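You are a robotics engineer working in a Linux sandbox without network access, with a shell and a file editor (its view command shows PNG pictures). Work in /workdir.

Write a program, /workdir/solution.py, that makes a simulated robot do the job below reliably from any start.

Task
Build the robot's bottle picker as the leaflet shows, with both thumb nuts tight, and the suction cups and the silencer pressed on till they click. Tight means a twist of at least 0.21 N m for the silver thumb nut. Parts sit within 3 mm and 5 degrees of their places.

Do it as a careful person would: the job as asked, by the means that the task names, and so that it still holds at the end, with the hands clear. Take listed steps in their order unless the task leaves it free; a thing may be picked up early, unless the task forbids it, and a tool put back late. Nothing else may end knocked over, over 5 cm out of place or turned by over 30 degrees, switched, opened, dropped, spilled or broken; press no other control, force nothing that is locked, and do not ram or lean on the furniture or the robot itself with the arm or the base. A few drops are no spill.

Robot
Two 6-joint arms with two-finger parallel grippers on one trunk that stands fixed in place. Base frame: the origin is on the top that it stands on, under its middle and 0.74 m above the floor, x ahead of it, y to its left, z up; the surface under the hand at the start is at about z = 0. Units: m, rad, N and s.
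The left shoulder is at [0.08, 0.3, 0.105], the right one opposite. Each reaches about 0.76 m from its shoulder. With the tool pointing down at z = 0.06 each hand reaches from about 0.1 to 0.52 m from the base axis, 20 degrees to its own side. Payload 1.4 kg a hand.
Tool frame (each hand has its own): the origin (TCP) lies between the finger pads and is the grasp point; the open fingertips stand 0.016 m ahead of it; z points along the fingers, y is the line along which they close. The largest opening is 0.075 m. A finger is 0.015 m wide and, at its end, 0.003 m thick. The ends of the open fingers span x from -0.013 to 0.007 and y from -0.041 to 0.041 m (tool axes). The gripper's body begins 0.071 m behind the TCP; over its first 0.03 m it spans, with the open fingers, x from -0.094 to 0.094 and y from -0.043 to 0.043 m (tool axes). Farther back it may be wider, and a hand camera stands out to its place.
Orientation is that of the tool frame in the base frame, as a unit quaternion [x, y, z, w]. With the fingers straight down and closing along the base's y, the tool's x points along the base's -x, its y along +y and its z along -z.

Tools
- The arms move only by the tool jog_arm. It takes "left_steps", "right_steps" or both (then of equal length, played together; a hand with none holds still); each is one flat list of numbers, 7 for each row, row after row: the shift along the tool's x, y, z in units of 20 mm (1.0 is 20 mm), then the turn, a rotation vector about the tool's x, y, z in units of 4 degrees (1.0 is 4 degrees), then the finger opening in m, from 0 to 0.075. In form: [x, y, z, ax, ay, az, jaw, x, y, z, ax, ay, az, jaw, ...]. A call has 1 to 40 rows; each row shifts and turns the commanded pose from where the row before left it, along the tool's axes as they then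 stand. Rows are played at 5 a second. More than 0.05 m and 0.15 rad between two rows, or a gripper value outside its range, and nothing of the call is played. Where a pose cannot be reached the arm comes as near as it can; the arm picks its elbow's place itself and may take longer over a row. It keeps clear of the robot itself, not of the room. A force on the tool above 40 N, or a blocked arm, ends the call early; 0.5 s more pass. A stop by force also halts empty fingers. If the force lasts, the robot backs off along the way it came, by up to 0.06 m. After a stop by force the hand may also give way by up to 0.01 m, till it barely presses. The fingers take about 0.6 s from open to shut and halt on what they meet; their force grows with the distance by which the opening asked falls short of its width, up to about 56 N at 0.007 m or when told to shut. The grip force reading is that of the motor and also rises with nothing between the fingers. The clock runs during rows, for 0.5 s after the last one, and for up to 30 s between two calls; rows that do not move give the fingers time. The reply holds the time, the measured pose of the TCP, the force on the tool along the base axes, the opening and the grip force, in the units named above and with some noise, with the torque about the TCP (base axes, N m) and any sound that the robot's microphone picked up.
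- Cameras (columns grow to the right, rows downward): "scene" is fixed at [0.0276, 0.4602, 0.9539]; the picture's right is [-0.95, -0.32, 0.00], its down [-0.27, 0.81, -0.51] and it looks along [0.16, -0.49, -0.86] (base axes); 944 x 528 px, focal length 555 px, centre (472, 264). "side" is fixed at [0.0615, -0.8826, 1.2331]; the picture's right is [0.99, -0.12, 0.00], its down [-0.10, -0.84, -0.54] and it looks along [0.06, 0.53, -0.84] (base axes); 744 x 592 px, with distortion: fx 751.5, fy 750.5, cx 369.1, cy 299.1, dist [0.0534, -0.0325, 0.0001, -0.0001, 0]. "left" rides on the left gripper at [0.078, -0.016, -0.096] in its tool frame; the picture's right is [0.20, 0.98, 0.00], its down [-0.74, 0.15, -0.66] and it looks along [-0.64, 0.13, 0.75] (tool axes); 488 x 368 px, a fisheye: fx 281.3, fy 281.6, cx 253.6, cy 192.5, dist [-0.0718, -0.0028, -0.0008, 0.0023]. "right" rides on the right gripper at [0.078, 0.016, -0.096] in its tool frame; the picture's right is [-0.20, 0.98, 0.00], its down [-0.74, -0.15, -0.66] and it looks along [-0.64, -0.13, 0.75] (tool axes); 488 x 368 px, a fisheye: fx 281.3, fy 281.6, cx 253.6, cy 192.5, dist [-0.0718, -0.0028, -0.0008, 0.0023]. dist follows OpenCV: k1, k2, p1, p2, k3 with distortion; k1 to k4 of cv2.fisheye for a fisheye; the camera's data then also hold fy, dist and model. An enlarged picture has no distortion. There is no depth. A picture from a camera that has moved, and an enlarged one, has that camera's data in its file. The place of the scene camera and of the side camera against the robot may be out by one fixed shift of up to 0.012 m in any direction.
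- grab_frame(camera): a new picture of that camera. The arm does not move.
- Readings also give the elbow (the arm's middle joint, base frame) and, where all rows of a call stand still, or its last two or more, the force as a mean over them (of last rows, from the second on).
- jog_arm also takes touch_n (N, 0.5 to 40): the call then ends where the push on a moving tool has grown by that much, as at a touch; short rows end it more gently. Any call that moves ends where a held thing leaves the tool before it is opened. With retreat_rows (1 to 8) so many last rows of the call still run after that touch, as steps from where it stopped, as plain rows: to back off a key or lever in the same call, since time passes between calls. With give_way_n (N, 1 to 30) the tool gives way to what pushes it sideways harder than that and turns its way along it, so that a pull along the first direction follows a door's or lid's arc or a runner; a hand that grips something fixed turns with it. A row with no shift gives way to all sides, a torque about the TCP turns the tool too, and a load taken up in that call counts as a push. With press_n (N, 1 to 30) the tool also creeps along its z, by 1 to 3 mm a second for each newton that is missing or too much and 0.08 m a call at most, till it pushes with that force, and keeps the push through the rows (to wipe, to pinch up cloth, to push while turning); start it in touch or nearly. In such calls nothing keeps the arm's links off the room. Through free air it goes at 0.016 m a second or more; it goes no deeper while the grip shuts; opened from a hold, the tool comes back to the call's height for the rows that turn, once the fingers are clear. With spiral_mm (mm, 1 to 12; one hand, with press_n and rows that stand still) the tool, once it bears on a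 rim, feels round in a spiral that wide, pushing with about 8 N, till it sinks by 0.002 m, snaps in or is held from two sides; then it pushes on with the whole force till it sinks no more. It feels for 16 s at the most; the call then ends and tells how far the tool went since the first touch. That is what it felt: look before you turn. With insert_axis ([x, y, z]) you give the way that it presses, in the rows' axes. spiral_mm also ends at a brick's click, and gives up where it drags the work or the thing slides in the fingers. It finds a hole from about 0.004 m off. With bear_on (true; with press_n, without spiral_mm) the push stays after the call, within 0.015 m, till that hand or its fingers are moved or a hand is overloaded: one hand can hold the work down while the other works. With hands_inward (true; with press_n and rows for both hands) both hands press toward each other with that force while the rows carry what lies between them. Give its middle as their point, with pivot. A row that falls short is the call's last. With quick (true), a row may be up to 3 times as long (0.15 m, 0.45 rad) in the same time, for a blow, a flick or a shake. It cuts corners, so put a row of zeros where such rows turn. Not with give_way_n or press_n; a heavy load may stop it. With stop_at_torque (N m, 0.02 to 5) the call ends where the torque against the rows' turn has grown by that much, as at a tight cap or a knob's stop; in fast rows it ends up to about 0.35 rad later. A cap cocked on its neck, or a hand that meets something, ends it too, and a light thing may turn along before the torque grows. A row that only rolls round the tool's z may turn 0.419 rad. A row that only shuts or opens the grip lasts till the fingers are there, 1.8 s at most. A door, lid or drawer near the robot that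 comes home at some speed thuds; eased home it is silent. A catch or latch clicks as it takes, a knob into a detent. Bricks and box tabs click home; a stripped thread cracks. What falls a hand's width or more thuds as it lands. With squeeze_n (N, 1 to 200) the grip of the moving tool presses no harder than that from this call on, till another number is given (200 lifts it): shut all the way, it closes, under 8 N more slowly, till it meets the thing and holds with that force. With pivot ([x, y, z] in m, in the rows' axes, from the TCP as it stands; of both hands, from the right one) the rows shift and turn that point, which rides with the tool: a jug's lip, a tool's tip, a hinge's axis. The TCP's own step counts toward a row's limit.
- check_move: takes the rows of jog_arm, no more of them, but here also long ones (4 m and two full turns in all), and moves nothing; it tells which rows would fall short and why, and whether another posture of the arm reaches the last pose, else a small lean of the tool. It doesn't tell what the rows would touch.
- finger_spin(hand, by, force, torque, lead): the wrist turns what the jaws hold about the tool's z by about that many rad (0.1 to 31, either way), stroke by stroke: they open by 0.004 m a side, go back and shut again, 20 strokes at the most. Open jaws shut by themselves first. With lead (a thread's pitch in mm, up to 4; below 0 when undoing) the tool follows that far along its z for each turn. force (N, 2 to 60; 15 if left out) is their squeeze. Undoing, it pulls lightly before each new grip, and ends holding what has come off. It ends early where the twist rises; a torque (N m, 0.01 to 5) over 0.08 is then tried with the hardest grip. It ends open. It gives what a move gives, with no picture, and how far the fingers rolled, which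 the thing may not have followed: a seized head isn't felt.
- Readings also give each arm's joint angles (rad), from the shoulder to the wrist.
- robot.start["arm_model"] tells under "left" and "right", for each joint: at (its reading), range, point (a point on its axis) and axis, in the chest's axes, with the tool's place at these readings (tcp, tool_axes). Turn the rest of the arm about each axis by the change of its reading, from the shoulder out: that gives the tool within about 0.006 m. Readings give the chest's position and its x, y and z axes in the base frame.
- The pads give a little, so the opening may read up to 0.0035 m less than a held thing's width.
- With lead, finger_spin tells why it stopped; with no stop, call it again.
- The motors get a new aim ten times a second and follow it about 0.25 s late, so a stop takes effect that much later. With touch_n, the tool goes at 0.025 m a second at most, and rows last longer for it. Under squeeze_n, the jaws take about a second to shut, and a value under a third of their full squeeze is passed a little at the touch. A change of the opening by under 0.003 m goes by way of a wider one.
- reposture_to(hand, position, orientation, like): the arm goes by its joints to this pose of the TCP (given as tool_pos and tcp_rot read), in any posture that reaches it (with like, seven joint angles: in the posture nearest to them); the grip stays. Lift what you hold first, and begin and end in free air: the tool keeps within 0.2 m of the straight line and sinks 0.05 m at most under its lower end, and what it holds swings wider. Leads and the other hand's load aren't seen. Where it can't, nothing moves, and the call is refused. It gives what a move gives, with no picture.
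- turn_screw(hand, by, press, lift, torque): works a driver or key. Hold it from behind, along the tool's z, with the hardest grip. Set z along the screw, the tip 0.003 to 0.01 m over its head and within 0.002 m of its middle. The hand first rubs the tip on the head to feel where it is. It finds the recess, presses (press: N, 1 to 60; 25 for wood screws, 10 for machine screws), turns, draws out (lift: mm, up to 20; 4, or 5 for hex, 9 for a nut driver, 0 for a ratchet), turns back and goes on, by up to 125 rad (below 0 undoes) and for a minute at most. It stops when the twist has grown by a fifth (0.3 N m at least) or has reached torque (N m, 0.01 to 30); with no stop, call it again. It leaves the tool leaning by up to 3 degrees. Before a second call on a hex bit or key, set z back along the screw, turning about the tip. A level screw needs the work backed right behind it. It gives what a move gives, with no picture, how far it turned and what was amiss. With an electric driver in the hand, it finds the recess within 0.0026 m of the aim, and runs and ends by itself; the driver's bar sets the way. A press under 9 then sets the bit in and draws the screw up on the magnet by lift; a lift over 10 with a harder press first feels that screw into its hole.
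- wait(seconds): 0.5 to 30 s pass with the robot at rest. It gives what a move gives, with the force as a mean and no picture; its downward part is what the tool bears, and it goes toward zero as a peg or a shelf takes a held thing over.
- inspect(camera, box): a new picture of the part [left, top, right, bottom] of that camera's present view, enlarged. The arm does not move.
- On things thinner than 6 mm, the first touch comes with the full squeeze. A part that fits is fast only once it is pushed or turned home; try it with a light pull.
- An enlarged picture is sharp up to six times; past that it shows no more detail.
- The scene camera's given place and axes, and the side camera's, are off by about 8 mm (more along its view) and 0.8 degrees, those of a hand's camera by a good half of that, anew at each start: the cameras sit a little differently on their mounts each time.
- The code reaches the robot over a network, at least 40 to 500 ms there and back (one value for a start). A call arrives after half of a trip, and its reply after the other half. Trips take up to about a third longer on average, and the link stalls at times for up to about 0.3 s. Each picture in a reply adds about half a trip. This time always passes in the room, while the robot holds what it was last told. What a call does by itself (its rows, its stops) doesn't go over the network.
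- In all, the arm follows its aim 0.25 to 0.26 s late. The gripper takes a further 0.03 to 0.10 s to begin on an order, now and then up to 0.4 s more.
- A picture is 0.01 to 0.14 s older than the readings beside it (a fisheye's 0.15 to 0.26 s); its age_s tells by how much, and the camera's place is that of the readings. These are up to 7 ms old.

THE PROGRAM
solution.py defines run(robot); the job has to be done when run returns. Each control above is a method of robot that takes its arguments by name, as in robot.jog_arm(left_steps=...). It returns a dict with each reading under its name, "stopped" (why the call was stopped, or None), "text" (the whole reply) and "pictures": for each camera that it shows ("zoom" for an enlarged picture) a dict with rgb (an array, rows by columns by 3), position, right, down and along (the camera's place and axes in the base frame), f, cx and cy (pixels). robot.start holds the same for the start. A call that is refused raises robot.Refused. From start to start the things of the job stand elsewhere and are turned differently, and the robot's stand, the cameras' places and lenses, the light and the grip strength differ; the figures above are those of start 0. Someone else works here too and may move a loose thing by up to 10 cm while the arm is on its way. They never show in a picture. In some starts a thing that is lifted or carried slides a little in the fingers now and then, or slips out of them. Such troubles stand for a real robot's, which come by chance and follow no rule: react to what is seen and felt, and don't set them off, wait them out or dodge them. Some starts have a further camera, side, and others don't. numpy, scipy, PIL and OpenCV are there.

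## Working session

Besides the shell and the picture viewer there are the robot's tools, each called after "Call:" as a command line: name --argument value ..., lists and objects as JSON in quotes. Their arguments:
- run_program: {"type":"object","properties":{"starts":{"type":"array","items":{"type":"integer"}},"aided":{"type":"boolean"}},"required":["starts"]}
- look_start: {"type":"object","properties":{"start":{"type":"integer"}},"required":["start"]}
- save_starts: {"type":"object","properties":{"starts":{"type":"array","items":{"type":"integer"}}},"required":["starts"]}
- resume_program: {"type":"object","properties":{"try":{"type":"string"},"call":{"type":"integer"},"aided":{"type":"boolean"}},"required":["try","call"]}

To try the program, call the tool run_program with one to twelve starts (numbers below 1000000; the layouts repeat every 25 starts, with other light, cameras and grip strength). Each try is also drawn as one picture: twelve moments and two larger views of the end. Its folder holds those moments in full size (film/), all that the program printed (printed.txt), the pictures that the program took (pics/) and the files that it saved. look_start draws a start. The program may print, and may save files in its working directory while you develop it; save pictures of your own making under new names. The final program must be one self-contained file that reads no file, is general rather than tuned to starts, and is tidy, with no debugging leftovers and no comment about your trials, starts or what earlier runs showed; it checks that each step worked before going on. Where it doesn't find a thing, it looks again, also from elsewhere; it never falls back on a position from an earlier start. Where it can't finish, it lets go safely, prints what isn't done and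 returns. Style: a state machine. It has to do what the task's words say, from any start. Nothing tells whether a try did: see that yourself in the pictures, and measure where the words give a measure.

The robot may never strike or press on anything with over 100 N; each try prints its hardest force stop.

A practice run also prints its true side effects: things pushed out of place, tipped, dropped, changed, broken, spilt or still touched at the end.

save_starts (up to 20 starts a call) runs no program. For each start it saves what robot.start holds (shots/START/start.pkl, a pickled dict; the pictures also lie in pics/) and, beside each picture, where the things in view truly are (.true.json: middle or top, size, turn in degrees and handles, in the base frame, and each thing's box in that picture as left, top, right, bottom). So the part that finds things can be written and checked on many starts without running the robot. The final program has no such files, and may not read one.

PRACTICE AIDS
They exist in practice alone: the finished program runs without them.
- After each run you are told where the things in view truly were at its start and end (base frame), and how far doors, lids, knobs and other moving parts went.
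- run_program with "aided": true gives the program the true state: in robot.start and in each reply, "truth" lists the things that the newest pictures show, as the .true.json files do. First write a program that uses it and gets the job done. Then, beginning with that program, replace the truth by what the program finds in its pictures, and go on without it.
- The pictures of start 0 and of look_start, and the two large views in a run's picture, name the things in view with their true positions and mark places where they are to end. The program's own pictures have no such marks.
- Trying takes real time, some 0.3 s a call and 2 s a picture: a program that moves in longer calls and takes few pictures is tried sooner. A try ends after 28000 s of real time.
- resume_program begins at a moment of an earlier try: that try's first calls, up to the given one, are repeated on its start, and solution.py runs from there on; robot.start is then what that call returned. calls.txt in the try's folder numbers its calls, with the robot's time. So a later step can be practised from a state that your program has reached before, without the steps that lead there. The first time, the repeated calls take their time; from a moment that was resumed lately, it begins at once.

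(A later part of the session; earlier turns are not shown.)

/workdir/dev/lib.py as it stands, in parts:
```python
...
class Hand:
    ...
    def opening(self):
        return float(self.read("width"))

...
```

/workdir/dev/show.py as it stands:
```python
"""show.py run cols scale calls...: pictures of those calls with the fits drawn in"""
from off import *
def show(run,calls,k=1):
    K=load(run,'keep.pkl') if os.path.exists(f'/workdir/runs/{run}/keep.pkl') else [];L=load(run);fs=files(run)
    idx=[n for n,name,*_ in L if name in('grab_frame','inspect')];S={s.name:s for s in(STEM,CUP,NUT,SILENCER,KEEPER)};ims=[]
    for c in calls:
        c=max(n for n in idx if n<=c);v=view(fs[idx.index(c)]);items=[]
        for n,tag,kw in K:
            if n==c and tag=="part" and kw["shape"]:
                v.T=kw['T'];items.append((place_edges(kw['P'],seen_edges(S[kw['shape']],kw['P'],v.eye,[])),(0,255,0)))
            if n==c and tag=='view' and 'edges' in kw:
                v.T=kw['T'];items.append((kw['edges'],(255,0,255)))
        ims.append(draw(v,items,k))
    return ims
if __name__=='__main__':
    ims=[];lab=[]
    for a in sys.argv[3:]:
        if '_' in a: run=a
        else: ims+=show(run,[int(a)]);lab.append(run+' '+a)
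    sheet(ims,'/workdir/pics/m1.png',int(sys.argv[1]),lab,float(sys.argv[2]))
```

Call:
run_program --starts '[6]' --aided true

```text
start 6: the program ran to its end; ended at 44 s after 21 calls; force stops 0; side effects: none; picture: runs/013_start6/film.png
truly, at the start (base frame, m): cup stem middle [0.089, 0.448, 0.027], turned 8.0 degrees; cup stem middle [0.4, 0.455, 0.027], turned -169.0 degrees; cup stem middle [0.452, -0.01, 0.027], turned -76.0 degrees; cup stem middle [0.294, 0.223, 0.027], turned 53.0 degrees; cup stem middle [0.394, 0.151, 0.027], turned 112.0 degrees; cup stem middle [0.425, 0.367, 0.027], turned 33.0 degrees; keeper plate middle [0.23, 0.05, 0.016], turned -90.0 degrees; suction cup middle [0.385, -0.122, 0.014], turned -55.0 degrees; suction cup middle [0.368, -0.459, 0.014], turned -6.0 degrees; suction cup middle [0.104, -0.139, 0.014], turned 21.0 degrees; suction cup middle [0.388, -0.317, 0.014], turned -126.0 degrees; suction cup middle [0.249, -0.299, 0.014], turned 43.0 degrees; suction cup middle [0.293, -0.23, 0.014], turned -5.0 degrees; silver thumb nut middle [0.169, 0.252, 0.008], turned -132.0 degrees; silver thumb nut middle [0.46, -0.4, 0.008], turned -58.0 degrees; exhaust silencer middle [0.168, 0.075, 0.026], turned 135.0 degrees
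truly, at the end (base frame, m): cup stem middle [0.089, 0.448, 0.027], turned 8.0 degrees; cup stem middle [0.4, 0.455, 0.027], turned -169.0 degrees; cup stem middle [0.452, -0.01, 0.027], turned -76.0 degrees; cup stem middle [0.294, 0.223, 0.027], turned 53.0 degrees; cup stem middle [0.394, 0.151, 0.027], turned 112.0 degrees; cup stem middle [0.425, 0.367, 0.027], turned 33.0 degrees; keeper plate middle [0.23, 0.05, 0.016], turned -90.0 degrees; suction cup middle [0.385, -0.122, 0.014], turned -55.0 degrees; suction cup middle [0.368, -0.459, 0.014], turned -6.0 degrees; suction cup middle [0.104, -0.139, 0.014], turned 21.0 degrees; suction cup middle [0.388, -0.317, 0.014], turned -126.0 degrees; suction cup middle [0.249, -0.299, 0.014], turned 43.0 degrees; suction cup middle [0.293, -0.23, 0.014], turned -5.0 degrees; silver thumb nut middle [0.169, 0.252, 0.008], turned -132.0 degrees; silver thumb nut middle [0.46, -0.4, 0.008], turned -58.0 degrees; exhaust silencer middle [0.168, 0.075, 0.026], turned 135.0 degrees
free lag [-0.  -8.  -0.  -2.8 -1.9 -0.9] [-0.01  0.06  0.05 -0.12  0.    0.01] 1.9 
[]
noop lag [ 2.    0.   -0.01 -0.4   0.    0.1 ] [-0.01  0.06  0.05 -0.12 -0.    0.01] 3.0 
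after lag [  0.  -36.   -4.   -8.1   0.    3.1] [ 0.    0.05  0.03 -0.12  0.    0.  ] 4.5 
['left hand out of reach, approached as far as the arm can: row 5 (row 5: joint 4 at its end (1 is at the shoulder); short by 0.009 m and 0.0 rad)'] ['left hand out of reach, approached as far as the arm can']
guard lag [ -2.   -22.    -0.   -17.4    0.6    1.47] [ 0.   -0.37  0.41 -0.06  0.   -0.  ] 6.4 t: 6.4
back lag [ -2.  -14.   -4.  -10.    1.7  -0.5] [ 0.01  0.08  0.03 -0.12  0.   -0.  ] 8.7 
[]
sync lag [-2.  -4.   2.  -1.3  0.   0.3] [-0.    0.05  0.06 -0.12  0.   -0.  ] 9.8 
['left hand out of reach, approached as far as the arm can: row 5 (row 5: joint 4 at its end (1 is at the shoulder); short by 0.008 m and 0.0 rad)'] ['left hand out of reach, approached as far as the arm can']
guard lag [ -2.  -20.    0.  -13.1   1.5   1.2] [ 0.01 -0.39  0.43 -0.06  0.   -0.01] 11.7 t: 11.7
[]
sync here lag [ 2.02 -2.    1.98 -0.6  -0.3   0.21] [ 0.01 -0.39  0.43 -0.06 -0.   -0.01] 12.8 
back lag [-0.  -6.  -0.  -1.   0.  -0.2] [ 0.    0.05  0.06 -0.12 -0.    0.  ] 14.9 
[]
["left hand out of reach, approached as far as the arm can: row 9 (row 9: the arm would meet the robot's body; short by 0.009 m and 0.0 rad)"] ['left hand out of reach, approached as far as the arm can']
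finger guard 0.075 [175.6 300.6  98.9] lag [-0.   -2.83  4.86 -0.61 -9.97  1.1 ] [ 0.36 -0.59  0.77 -0.18  0.    1.2 ] 22.2 t: 22.2
back lag [-2.83  0.   -6.45 -2.    3.5   3.1 ] [ 0.24 -0.3   0.62 -0.32  0.    1.33] 24.1 
["left hand out of reach, approached as far as the arm can: row 13 (row 13: the arm would meet the robot's body; short by 0.006 m and 0.0 rad)"] ['left hand out of reach, approached as far as the arm can']
finger guard 0.005 [138.2 300.1 102.5] lag [  5.66  -5.66   2.03  -0.11 -10.07  -2.5 ] [ 0.51 -0.75  0.81 -0.07  0.    1.06] 29.0 t: 29.0
back lag [  0.     2.83 -17.77   2.3    0.3   -0.8 ] [ 0.22 -0.3   0.6  -0.3  -0.    1.37] 31.1 
far lag [-193.72   -4.7     9.07   -5.51   47.23   -5.01] [ 0.89  0.94 -1.01 -0.28  0.02 -1.57] 40.5 
[]
sync here lag [-23.82  -6.66  -0.02  -1.85   5.08  -0.23] [ 0.89  0.93 -1.   -0.31  0.01 -1.57] 41.6 
back lag [-2.22  2.84  5.49  3.38  0.77 -2.14] [ 0.91  0.3  -0.11 -0.29  0.02 -1.58] 44.3
```

```bash
cd /workdir
grep -H "thumb nut" runs/011_start*/dbg.txt | grep -E "identify|hold|check" | cut -c6-170; python3 dev/build.py lib
```

```text
011_start0/dbg.txt:[52] identify [ -44.7  -339.72   14.  ] ('thumb nut', 0.81, array([ -45.08, -335.73,    8.61]), 1)
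011_start0/dbg.txt:[56] identify [ -84.93 -196.77   14.  ] ('thumb nut', 0.54, array([ -96.67, -182.34,    7.15]), 0)
011_start0/dbg.txt:[64] identify [ 48.47 204.4   14.  ] ('thumb nut', 0.87, array([ 47.74, 202.74,   8.95]), 1)
011_start0/dbg.txt:[171] identify [ -45.08 -335.73    8.61] ('thumb nut', 0.59, array([ -42.67, -336.7 ,    7.46]), 1)
011_start0/dbg.txt:[175] identify [ -40.85 -332.87   14.  ] ('thumb nut', 0.8, array([ -45.59, -336.64,    7.99]), 1)
011_start0/dbg.txt:[177] identify [ -45.59 -336.64    7.99] ('thumb nut', 0.66, array([ -43.17, -336.86,    7.62]), 1)
011_start0/dbg.txt:[182] hold thumb nut [0.7  0.67] 0.7 [ 1.26  2.84  0.5  -0.68 -0.13 -0.92]
011_start0/dbg.txt:[241] check thumb nut at y = -175 mm 0.7 [1.07 5.56 0.   0.21 0.63 0.59]
011_start0/dbg.txt:[244] identify [ 47.74 202.74   8.95] ('thumb nut', 0.88, array([ 48.16, 203.11,   8.09]), 0)
011_start0/dbg.txt:[249] hold thumb nut [0.7  0.68] 0.7 [-1.29  2.48 -0.04 -0.34  0.1   0.5 ]
011_start0/dbg.txt:[320] check thumb nut at y = 175 mm 0.59 [23.84  5.57 -0.    0.3   0.27 -0.03]
011_start10/dbg.txt:[37] identify [-203.66   -0.66   14.  ] ('thumb nut', 0.84, array([-208.36,   -2.46,    7.13]), 0)
011_start10/dbg.txt:[72] identify [167.61 344.29  14.  ] ('thumb nut', 0.76, array([173.45, 351.21,   7.97]), 1)
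011_start10/dbg.txt:[108] identify [82.48 34.68 14.  ] ('thumb nut', 0.42, array([77.12, 21.45, 13.36]), 43)
011_start10/dbg.txt:[134] identify [ 24.54 204.56  14.  ] ('thumb nut', 0.33, array([ 21.35, 182.97,   7.54]), 0)
011_start10/dbg.txt:[150] identify [-178.5  -327.73   14.  ] ('thumb nut', 0.72, array([-195.35, -335.21,    7.55]), 0)
011_start10/dbg.txt:[235] identify [ -5.7  207.79  14.  ] ('thumb nut', 0.59, array([ 16.1 , 182.  ,  11.49]), 41)
011_start10/dbg.txt:[250] identify [ 80.73 -35.33  14.  ] ('thumb nut', 0.54, array([ 75.99, -13.64,  11.93]), 41)
011_start10/dbg.txt:[281] identify [-85.85 208.39  14.  ] ('thumb nut', 0.42, array([-91.63, 182.07,   8.98]), 0)
011_start10/dbg.txt:[287] identify [ 76.68 -50.41  14.  ] ('thumb nut', 0.41, array([ 41.44, -70.98,   7.3 ]), 0)
011_start10/dbg.txt:[304] identify [ 81.16 351.27  14.  ] ('thumb nut', 0.26, array([ 80.67, 326.73,   8.1 ]), 0)
011_start10/dbg.txt:[310] identify [-17.54 202.28  14.  ] ('thumb nut', 0.5, array([-12.15, 177.09,  10.35]), 49)
011_start10/dbg.txt:[326] identify [  -9.45 -206.64   14.  ] ('thumb nut', 0.56, array([  19.25, -179.94,    9.28]), 33)
011_start10/dbg.txt:[350] identify [-87.52 202.65  14.  ] ('thumb nut', 0.51, array([-95.22, 182.83,   8.81]), 0)
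011_start10/dbg.txt:[362] identify [   1.09 -210.32   14.  ] ('thumb nut', 0.47, array([ -11.38, -182.17,    8.01]), 0)
011_start2/dbg.txt:[38] identify [-155.09 -134.77   14.  ] ('thumb nut', 0.84, array([-156.79, -144.37,    7.98]), 0)
011_start2/dbg.txt:[42] identify [-151.71   43.43   14.  ] ('thumb nut', 0.82, array([-159.28,   51.58,    9.02]), 0)
011_start2/dbg.txt:[185] identify [-159.28   51.58    9.02] ('thumb nut', 0.55, array([-159.18,   52.37,    8.18]), 0)
011_start2/dbg.txt:[189] identify [-163.46   58.12   14.  ] ('thumb nut', 0.77, array([-158.53,   51.39,    8.04]), 0)
011_start2/dbg.txt:[191] identify [-158.53   51.39    8.04] ('thumb nut', 0.78, array([-159.5 ,   52.81,    8.74]), 0)
011_start2/dbg.txt:[196] hold thumb nut [0.63 0.59] 0.63 [-0.84  2.39 -0.1  -1.    0.01  0.87]
011_start2/dbg.txt:[331] check thumb nut at y = -175 mm 0.63 [ 1.58 -0.58 -0.    0.2  -0.13  1.01]
011_start6/dbg.txt:[45] identify [ 119.81 -441.02   14.  ] ('thumb nut', 0.76, array([ 123.61, -449.67,    9.27]), 0)
011_start6/dbg.txt:[51] identify [-165.37  187.89   14.  ] ('thumb nut', 0.75, array([-165.99,  202.15,    8.74]), 0)
011_start6/dbg.txt:[181] identify [ 123.61 -449.67    9.27] ('thumb nut', 0.65, array([ 125.72, -450.9 ,    9.32]), 0)
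011_start6/dbg.txt:[186] hold thumb nut [0.63 0.61] 0.63 [ 0.11 -2.27  0.03 -0.88  0.12  1.06]
011_start6/dbg.txt:[251] check thumb nut at y = -175 mm 0.73 [ 5.57 -7.59  0.    0.02  0.19  0.31]
```

```bash
cd /workdir && python3 dev/show.py 4 0.8 011_start10 150 235 250 326 011_start0 56 171 320 011_start2 185
```

```text
(no output)
```

View /workdir/pics/m1.png

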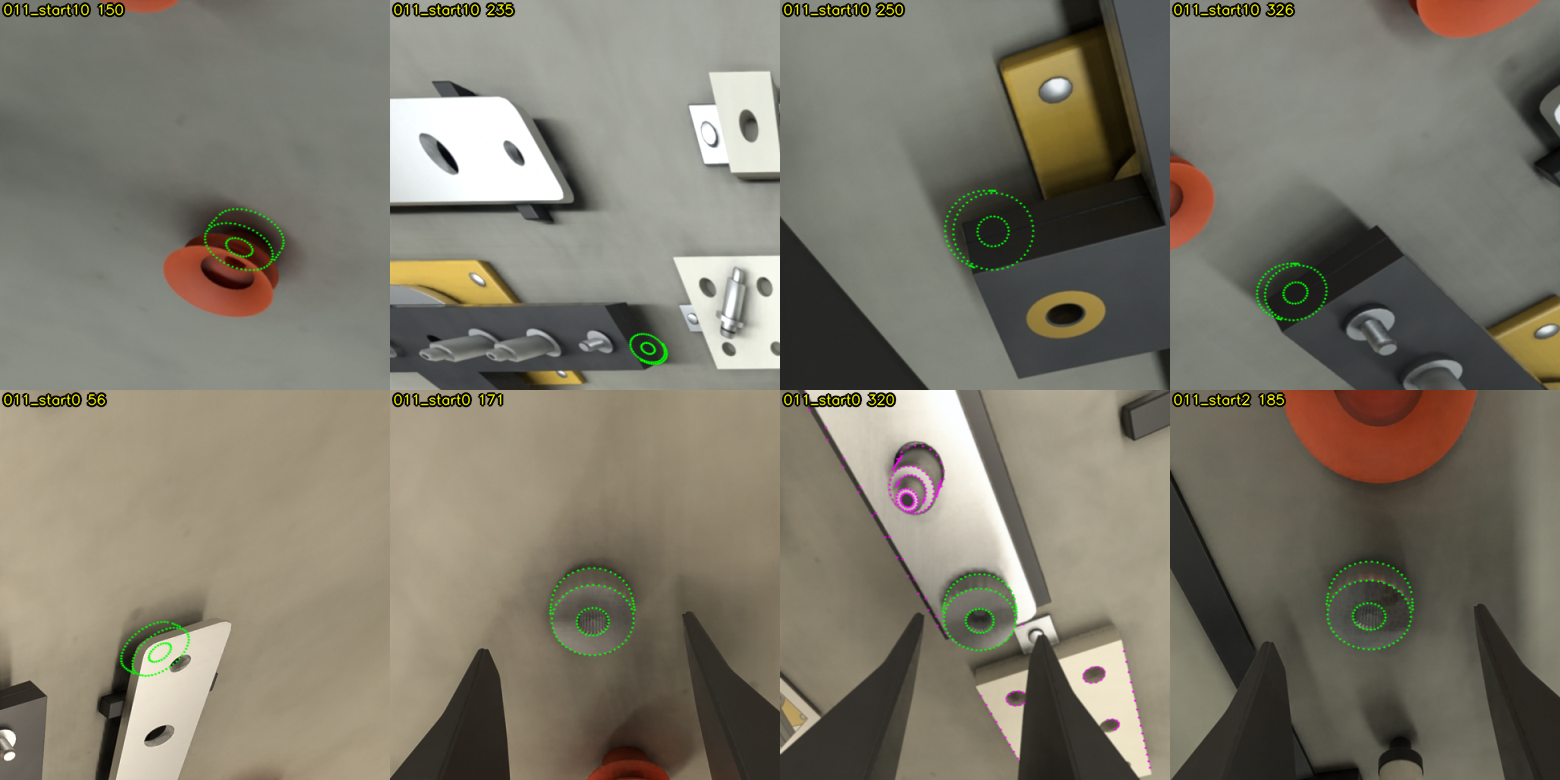

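```bash
cd /workdir && grep -E "stroke|tighten|torque grew" runs/011_start2/dbg.txt | cut -c1-130; grep -E "stroke|tighten|torque grew" runs/011_start0/dbg.txt | cut -c1-130 | tail -32
```

```text
[203] stroke -3.4 3.38 3.38 [ 0.95  1.52 82.94] [-0.6 -0.9  2.8] [-0.11 -0.11  0.03]
[208] stroke -3.5 3.49 6.88 [ 0.09 -0.01 81.33] [ 1.  -0.2  0.4] [-0.08 -0.01  0.06]
[212] stroke -3.5 3.5 10.38 [ 0.6  -0.3  80.63] [ 4.  -0.3  3. ] [0.09 0.69 0.05]
[216] stroke -3.5 3.49 13.86 [ 0.4  -0.23 79.56] [ 2.2 -0.2 -0.7] [-0.19 -0.05  0.07]
[220] stroke -3.5 3.48 17.35 [ 0.73 -0.38 79.26] [-0.2  1.   3.5] [-0.27 -0.22  0.05]
[224] stroke -3.5 3.5 20.84 [ 0.72  0.06 77.72] [ 2.5 -0.5  1.9] [0.04 0.51 0.04]
[228] stroke -3.5 3.48 24.32 [ 0.54  0.05 76.89] [ 1.2  1.3 -0.3] [-0.24 -0.24  0.01]
[232] stroke -3.5 3.49 27.82 [ 0.65 -0.12 76.24] [-1.3  1.9  2.1] [-0.14 -0.07 -0.04]
[236] stroke -3.5 3.51 31.32 [ 0.85  0.74 75.18] [ 3.4 -0.7  4.9] [0.01 0.64 0.07]
[240]    >> jog_arm {'stop_at_torque': 0.25} ['stopped in row 23 (right hand): the torque grew by the amount asked; the commanded 
[240] stroke -3.5 2.87 34.19 [ 0.56 -0.63 74.89] [-0.4  0.8  0.1] [-0.01  0.1  -0.15]
[241] tighten -1.2 [ 0.7 -0.4  0.5] [-0.06  0.02  0.08] 0.05
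[242] tighten -1.21 [ 2.9 -2.   2.8] [0.12 0.41 0.22] 0.05
[243] tighten -1.22 [ 1.6 -1.   2. ] [0.01 0.47 0.26] 0.05
[244] tighten -1.24 [1.9 2.4 0.9] [-0.21  0.17  0.28] 0.05
[245] tighten -1.27 [ 2.9 -1.6  2.4] [0.03 0.39 0.31] 0.05
[246] tighten -1.28 [ 0.8 -0.6  2.2] [-0.14 -0.04  0.29] 0.05
[247] tighten -1.31 [ 1.6 -0.5  2.8] [-0.03  0.14  0.36] 0.05
[248] tighten -1.33 [ 3.9 -0.5  4.6] [-0.13  0.5   0.43] 0.05
[249] tighten -1.34 [0.9 0.  1.9] [-0.13  0.18  0.46] 0.05
[250] tighten -1.37 [0.7 1.3 4.3] [-0.17  0.09  0.45] 0.05
[251] tighten -1.39 [1.7 0.1 3.5] [-0.17  0.09  0.44] 0.05
[252] tighten -1.41 [ 0.8 -1.   4.8] [-0.1   0.19  0.48] 0.05
[257]    >> jog_arm {'stop_at_torque': 0.25} ['stopped in row 2 (right hand): the torque grew by the amount asked; the commanded p
[257] stroke -3.5 0.04 34.69 [ 0.18 -0.4  75.77] [0.6 1.4 1.5] [-0.04 -0.04 -0.24]
[258] tighten 1.66 [2.3 0.8 0.8] [ 0.    0.25 -0.07] 0.05
[259] tighten 1.65 [-1.9 -0.4 -0.1] [-0.05 -0.02  0.12] 0.05
[260] tighten 1.64 [-0.1 -1.9  0.7] [ 0.   -0.06  0.29] 0.05
[261] tighten 1.63 [-0.1 -0.1  0. ] [-0.04  0.16  0.33] 0.05
[262] tighten 1.6 [ 1.  -1.1 -0.2] [-0.02  0.23  0.33] 0.05
[263] tighten 1.57 [1.6 0.3 1.5] [0.   0.2  0.24] 0.05
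[264] tighten 1.55 [-0.7 -0.8  0.7] [-0.08  0.13  0.28] 0.05
[265] tighten 1.53 [-1.9 -0.8 -0.4] [ 0.11 -0.15  0.26] 0.05
[266] tighten 1.5 [-1.4  0.8 -0.5] [-0.03  0.05  0.27] 0.05
[267] tighten 1.48 [-1.7  2.   2.5] [ 0.   -0.01  0.31] 0.05
[268] tighten 1.47 [-1.9  0.   0.9] [0.08 0.03 0.43] 0.05
[269] tighten 1.45 [-0.5 -0.4  3.5] [0.08 0.12 0.42] 0.05
[273]    >> jog_arm {'stop_at_torque': 0.25} ['stopped in row 2 (right hand): the torque grew by the amount asked; the commanded p
[273] stroke -3.5 0.04 35.19 [ 0.28  0.63 74.54] [3.2 1.  0.6] [-0.05  0.22 -0.34]
[274] tighten 1.75 [ 1.9 -0.7  0. ] [ 0.13  0.04 -0.05] 0.05
[275] tighten 1.74 [-0.8 -2.5  0.4] [ 0.2  -0.28  0.12] 0.05
[276] tighten 1.74 [-0.6 -1.2 -1. ] [0.08 0.05 0.28] 0.05
[277] tighten 1.72 [ 0.2 -2.   0.7] [ 0.   -0.15  0.26] 0.05
[278] tighten 1.71 [-0.7 -1.5  0.8] [0.01 0.07 0.44] 0.05
[279] tighten 1.68 [-0.6 -2.2  0.1] [0.05 0.02 0.43] 0.05
[280] tighten 1.65 [-1.6 -2.1  0. ] [ 0.12 -0.17  0.4 ] 0.05
[281] tighten 1.62 [ 0.3 -1.   0.4] [0.11 0.15 0.41] 0.05
[282] tighten 1.61 [-0.7 -1.1 -0.6] [0.09 0.02 0.41] 0.05
[283] tighten 1.56 [ 0.5 -1.9  1.8] [0.12 0.04 0.37] 0.05
[284] tighten 1.54 [-0.5 -0.4  0.4] [ 0.03 -0.04  0.31] 0.05
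[285] tighten 1.52 [-0.9 -1.3 -0.5] [0.05 0.16 0.3 ] 0.05
[290]    >> jog_arm {'stop_at_torque': 0.25} ['stopped in row 2 (right hand): the torque grew by the amount asked; the commanded p
[290] stroke -3.5 0.03 35.69 [ 0.37 -0.27 75.05] [4.  2.  1.8] [-0.06  0.48 -0.35]
[291] tighten 1.75 [ 2.  -1.3  0.5] [ 0.    0.29 -0.05] 0.05
[292] tighten 1.74 [-0.2 -2.2 -0.3] [ 0.12 -0.17  0.15] 0.05
[293] tighten 1.74 [-1.5 -1.2 -0.3] [-0.04 -0.07  0.27] 0.05
[294] tighten 1.72 [-0.3 -1.1 -0.3] [-0.1   0.19  0.32] 0.05
[295] tighten 1.7 [-0.2 -0.7 -0.2] [-0.09  0.25  0.39] 0.05
[296] tighten 1.67 [ 0.4 -1.   0. ] [0.02 0.29 0.38] 0.05
[297] tighten 1.64 [-0.1 -1.4  0.2] [-0.03  0.15  0.35] 0.05
[298] tighten 1.62 [ 0.2 -1.4  0.1] [-0.07  0.28  0.29] 0.05
[299] tighten 1.59 [-1.3 -1.   0. ] [-0.07  0.11  0.29] 0.05
[300] tighten 1.55 [-0.6 -0.6 -0.3] [-0.05  0.02  0.23] 0.05
[301] tighten 1.53 [ 0.9 -0.7 -0.7] [-0.01  0.22  0.28] 0.05
[302] tighten 1.51 [-1.  -1.   0.8] [0.   0.07 0.27] 0.05
[307]    >> jog_arm {'stop_at_torque': 0.25} ['stopped in row 2 (right hand): the torque grew by the amount asked; the commanded p
[307] stroke -3.5 0.03 36.19 [ 0.57 -0.93 76.83] [3.6 2.7 2.6] [-0.14  0.38 -0.3 ]
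[308] tighten 1.74 [ 1.4 -1.6  0.9] [ 0.03  0.1  -0.03] 0.05
[309] tighten 1.73 [ 2.1 -1.2  2.3] [0.   0.2  0.14] 0.05
[310] tighten 1.72 [ 0.1 -0.3  1.5] [-0.07  0.17  0.26] 0.05
[311] tighten 1.7 [ 0.7 -1.5  0.1] [0.   0.16 0.36] 0.05
[312] tighten 1.67 [ 0.6 -0.9 -0.3] [0.   0.23 0.3 ] 0.05
[313] tighten 1.65 [-0.6 -0.2  0.1] [-0.02  0.1   0.28] 0.05
[314] tighten 1.61 [1.2 1.5 2.3] [-0.05  0.1   0.2 ] 0.05
[315] tighten 1.59 [-0.4 -1.2  0. ] [ 0.09 -0.06  0.21] 0.05
[316] tighten 1.57 [0.9 0.6 1.3] [0.   0.13 0.25] 0.05
[317] tighten 1.55 [-2.  -0.6 -0.2] [ 0.02 -0.31  0.32] 0.05
[318] tighten 1.52 [ 0.  -1.5 -0.2] [0.05 0.3  0.34] 0.05
[319] tighten 1.5 [-1.2  0.3  0.3] [-0.03 -0.1   0.41] 0.05
[323]    >> jog_arm {'stop_at_torque': 0.25} ['stopped in row 2 (right hand): the torque grew by the amount asked; the commanded p
[323] stroke -3.5 0.03 36.69 [ 0.17  0.47 75.21] [2.9 0.6 1.6] [-0.11  0.36 -0.15]
[324] tighten 1.83 [-1.1 -1.1 -0.7] [-0.04  0.13  0.07] 0.05
[325] tighten 1.82 [-1.8 -2.  -0.6] [ 0.07 -0.23  0.28] 0.05
[326] tighten 1.81 [-1.5 -1.8  0.2] [ 0.09 -0.11  0.4 ] 0.05
[327] tighten 1.8 [-1.  -1.6  0.1] [ 0.1  -0.01  0.51] 0.05
[262] stroke -3.5 3.49 10.27 [ 0.91  0.18 81.38] [ 0.5 -0.3  0.2] [0.17 0.25 0.01]
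[266] stroke -3.5 3.49 13.76 [ 1.33  0.47 80.28] [1.2 1.  1.1] [-0.36 -0.1   0.04]
[270] stroke -3.5 3.49 17.25 [ 1.03  0.27 79.88] [ 2.  -0.2  1. ] [-0.28 -0.05  0.01]
[274] stroke -3.5 3.48 20.73 [ 1.44  0.38 78.97] [ 3.1 -0.6  0.1] [-0.21  0.04  0.  ]
[278] stroke -3.5 3.49 24.22 [ 1.04  0.18 78.07] [2.2 0.3 0.4] [-0.04  0.14  0.04]
[282] stroke -3.5 3.48 27.7 [ 1.26  0.38 77.06] [2.2 1.  0.5] [-0.33 -0.33  0.02]
[286] stroke -3.5 3.49 31.19 [ 0.96  0.28 76.38] [1.1 0.4 0.3] [-0.26 -0.06  0.05]
[291]    >> jog_arm {'stop_at_torque': 0.25} ['stopped in row 24 (left hand): the torque grew by the amount asked; the commanded p
[291] stroke -3.5 3.01 34.2 [ 0.67  0.37 76.71] [-0.6  2.2 -0.1] [-0.1  -0.11 -0.09]
[292] tighten -1.32 [ 2.3 -0.4  1. ] [0.16 0.24 0.09] 0.03
[293] tighten -1.34 [ 2.  -0.7  2.2] [0.06 0.13 0.18] 0.03
[294] tighten -1.35 [ 2.1 -2.4  2.3] [0.06 0.26 0.18] 0.03
[295] tighten -1.37 [ 0.6  1.7 -0.6] [-0.2   0.    0.17] 0.03
[296] tighten -1.4 [ 1.9 -0.9  2.8] [0.06 0.21 0.25] 0.03
[297] tighten -1.41 [2.2 0.5 2. ] [-0.22  0.13  0.27] 0.03
[298] tighten -1.43 [-0.3  1.  -0.8] [-0.25 -0.15  0.31] 0.03
[299] tighten -1.46 [ 2.1 -1.7  2.5] [0.01 0.16 0.28] 0.03
[300] tighten -1.48 [-0.6 -0.2 -0.1] [-0.05 -0.13  0.38] 0.03
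[301] tighten -1.51 [-1.1  1.2 -1.1] [-0.06 -0.07  0.34] 0.03
[302] tighten -1.52 [-0.5  0.9 -2.2] [-0.11 -0.1   0.41] 0.03
[303] tighten -1.55 [ 0.3 -0.2  0.2] [-0.13 -0.03  0.41] 0.03
[307]    >> jog_arm {'stop_at_torque': 0.25} ['stopped in row 2 (left hand): the torque grew by the amount asked; the commanded po
[307] stroke -3.5 0.04 34.7 [ 0.25 -1.16 75.88] [ 2.  -0.6  0.9] [ 0.06  0.15 -0.27]
[308] tighten 1.58 [-0.1  0.4 -1. ] [-0.05 -0.13  0.03] 0.03
[309] tighten 1.58 [-2.5  1.4  0.4] [-0.21 -0.38  0.18] 0.03
[310] tighten 1.57 [-3.   0.  -0.2] [-0.12 -0.3   0.35] 0.03
[311] tighten 1.55 [-1.9 -0.7  0.2] [ 0.06 -0.09  0.35] 0.03
[312] tighten 1.53 [-2.2 -1.1 -0.7] [ 0.17 -0.14  0.45] 0.03
[313] tighten 1.51 [-0.1 -0.8  1.4] [ 0.1  -0.12  0.45] 0.03
[314] tighten 1.48 [ 0.6 -1.6  1.7] [ 0.13 -0.05  0.41] 0.03
[315] tighten 1.47 [-0.8 -1.1  0.6] [ 0.18 -0.05  0.44] 0.03
[316] tighten 1.44 [-0.3 -1.1  0.7] [ 0.18 -0.02  0.52] 0.03
```

```bash
cd /workdir && awk '/STATE fit/{c++} c>=10' runs/011_start0/dbg.txt | grep -vE "sight|STATE choose|identify" | sed 's/the force on the tool.*//' | cut -c1-150 | head -70
```

```text
[336] STATE fit right 843.4
[338] hold silencer [0.76 0.75] 0.76 [-4.86  4.45  1.17 -0.93 -0.2   1.59]
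[339] settle [-0.52 -0.25 -2.87] 1.63
[340] settle [ 0.31  0.73 -0.35] 1.06
[341] settle [ 0.71 -0.07  1.24] 0.97
[342] settle [-0.65 -1.06 -0.67] 1.43
[343]    >> jog_arm {'touch_n': 6} ['heard: snap', "stopped in row 6 (right hand): 
[343] feel [ 0.51 -0.27 -0.64] [ 0.7  0.5 -0.8]
[344] press 71.14 4.3
[345] press 70.76 9.5
[348] STATE check right 866.7
[349] check silencer at y = 0 mm 0.77 [-6.86  1.64 -0.    0.51 -0.84  1.28]
[349] grasp right 0.2 [ -93.5  -501.2    12.55] [-0.94  0.38  0.2  -0.58  0.02  0.1 ]
[349] STATE fetch right 866.7
[353] feel [ 0.58 -0.91 -0.74] [-0.2  0.   0.6]
[354] shut 38.1 [ 0.7 -1.3  3.3]
[354] STATE fit right 883.3
[356] hold suction cup [0.85 0.82] 0.85 [ 4.81 -3.13  0.86  0.11 -0.16 -0.49]
[357] settle [0.54 0.43 0.21] 0.76
[358] settle [ 0.05  0.13 -0.09] 0.2
[359]    >> jog_arm {'touch_n': 6} ['heard: snap', "stopped in row 5 (right hand): 
[359] feel [-0.67  0.48 -0.41] [0.  0.6 1.1]
[360] press 98.8 5.9
[361] press 98.63 11.0
[364] STATE check right 904.1
[365] check suction cup at y = -125 mm 0.89 [-0.11  1.24 -0.   -0.03  0.14 -0.43]
[365] grasp right 0.26 [  15.85 -400.39   12.97] [-0.5   0.45  0.11 -0.55  0.03 -0.08]
[365] STATE fetch right 904.1
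[369] feel [0.46 0.98 1.41] [-0.1  0.   1.3]
[370] settle [ 0.07 -0.32 -0.92] 0.56
[371] shut 37.8 [1.5 0.1 0.1]
[371] STATE fit right 920.4
[373] hold suction cup [0.85 0.82] 0.85 [ 4.08 -0.24  0.75  0.34 -0.24 -0.58]
[374] settle [ 0.94 -0.73  0.33] 1.27
[375] settle [ 0.15 -0.03 -0.48] 0.33
[376]    >> jog_arm {'touch_n': 6} ['heard: snap', "stopped in row 5 (right hand): 
[376] feel [-0.1   0.6  -0.27] [-0.3 -1.  -4.3]
[377] press 98.45 7.5
[380] STATE check right 939.3
[381] check suction cup at y = -75 mm 0.9 [-2.99  3.25  0.    0.32  0.46 -0.57]
[381] grasp right 0.42 [ 121.54 -246.15   12.41] [-0.04  0.7  -0.3  -0.4   0.03 -0.28]
[381] STATE fetch right 939.3
[385] feel [ 0.24  0.09 -0.07] [-0.4  0.2 -0.2]
[386] shut 39.7 [ 1.2 -0.2  3. ]
[386] STATE fit right 953.4
[388] hold suction cup [0.88 0.85] 0.88 [-2.08 -0.46 -0.33 -0.61 -0.32 -0.03]
[389] settle [-0.85  0.3  -2.05] 1.47
[390] settle [ 0.31 -0.    0.58] 0.48
[391]    >> jog_arm {'touch_n': 6} ['heard: snap']
[391] feel [-0.05  0.87 -0.56] [0.3 1.6 1.1]
[392] press 99.96 4.1
[393] press 99.38 9.5
[396] STATE check right 974.7
[397] check suction cup at y = -25 mm 0.88 [-3.37  3.47  0.   -0.1   0.94 -0.85]
[397] grasp right 0.58 [  41.42 -261.38   12.38] [-0.11  0.39  0.2  -0.58  0.03 -0.46]
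[397] STATE fetch right 974.7
[401] feel [-0.37  0.79  1.79] [-0.2 -0.2  0.5]
[402] settle [-0.16  0.2  -1.12] 0.62
[403] shut 39.4 [0.1 0.1 1.6]
[403] STATE fit right 990.9
[405] hold suction cup [0.86 0.83] 0.86 [ 7.96  1.78  1.66 -0.21 -0.31 -0.41]
[406] settle [ 0.39 -0.18 -2.73] 1.51
[407] settle [-0.03 -0.49 -0.09] 0.5
[408]    >> jog_arm {'touch_n': 6} ["stopped in row 4 (right hand): 
[408] feel [-0.12 -0.9   8.74] [-0.9 -1.4 -0.5]
[409]    >> jog_arm {'touch_n': 6} ['heard: snap', "stopped in row 4 (right hand): 
[409] feel [-0.22  0.93 -0.44] [-1.3 -1.3 -5. ]
[410] press 98.55 11.4
[413] STATE check right 1012.8
[414] check suction cup at y = 25 mm 0.88 [ 1.8   3.98  0.   -0.12  1.02 -1.17]
```

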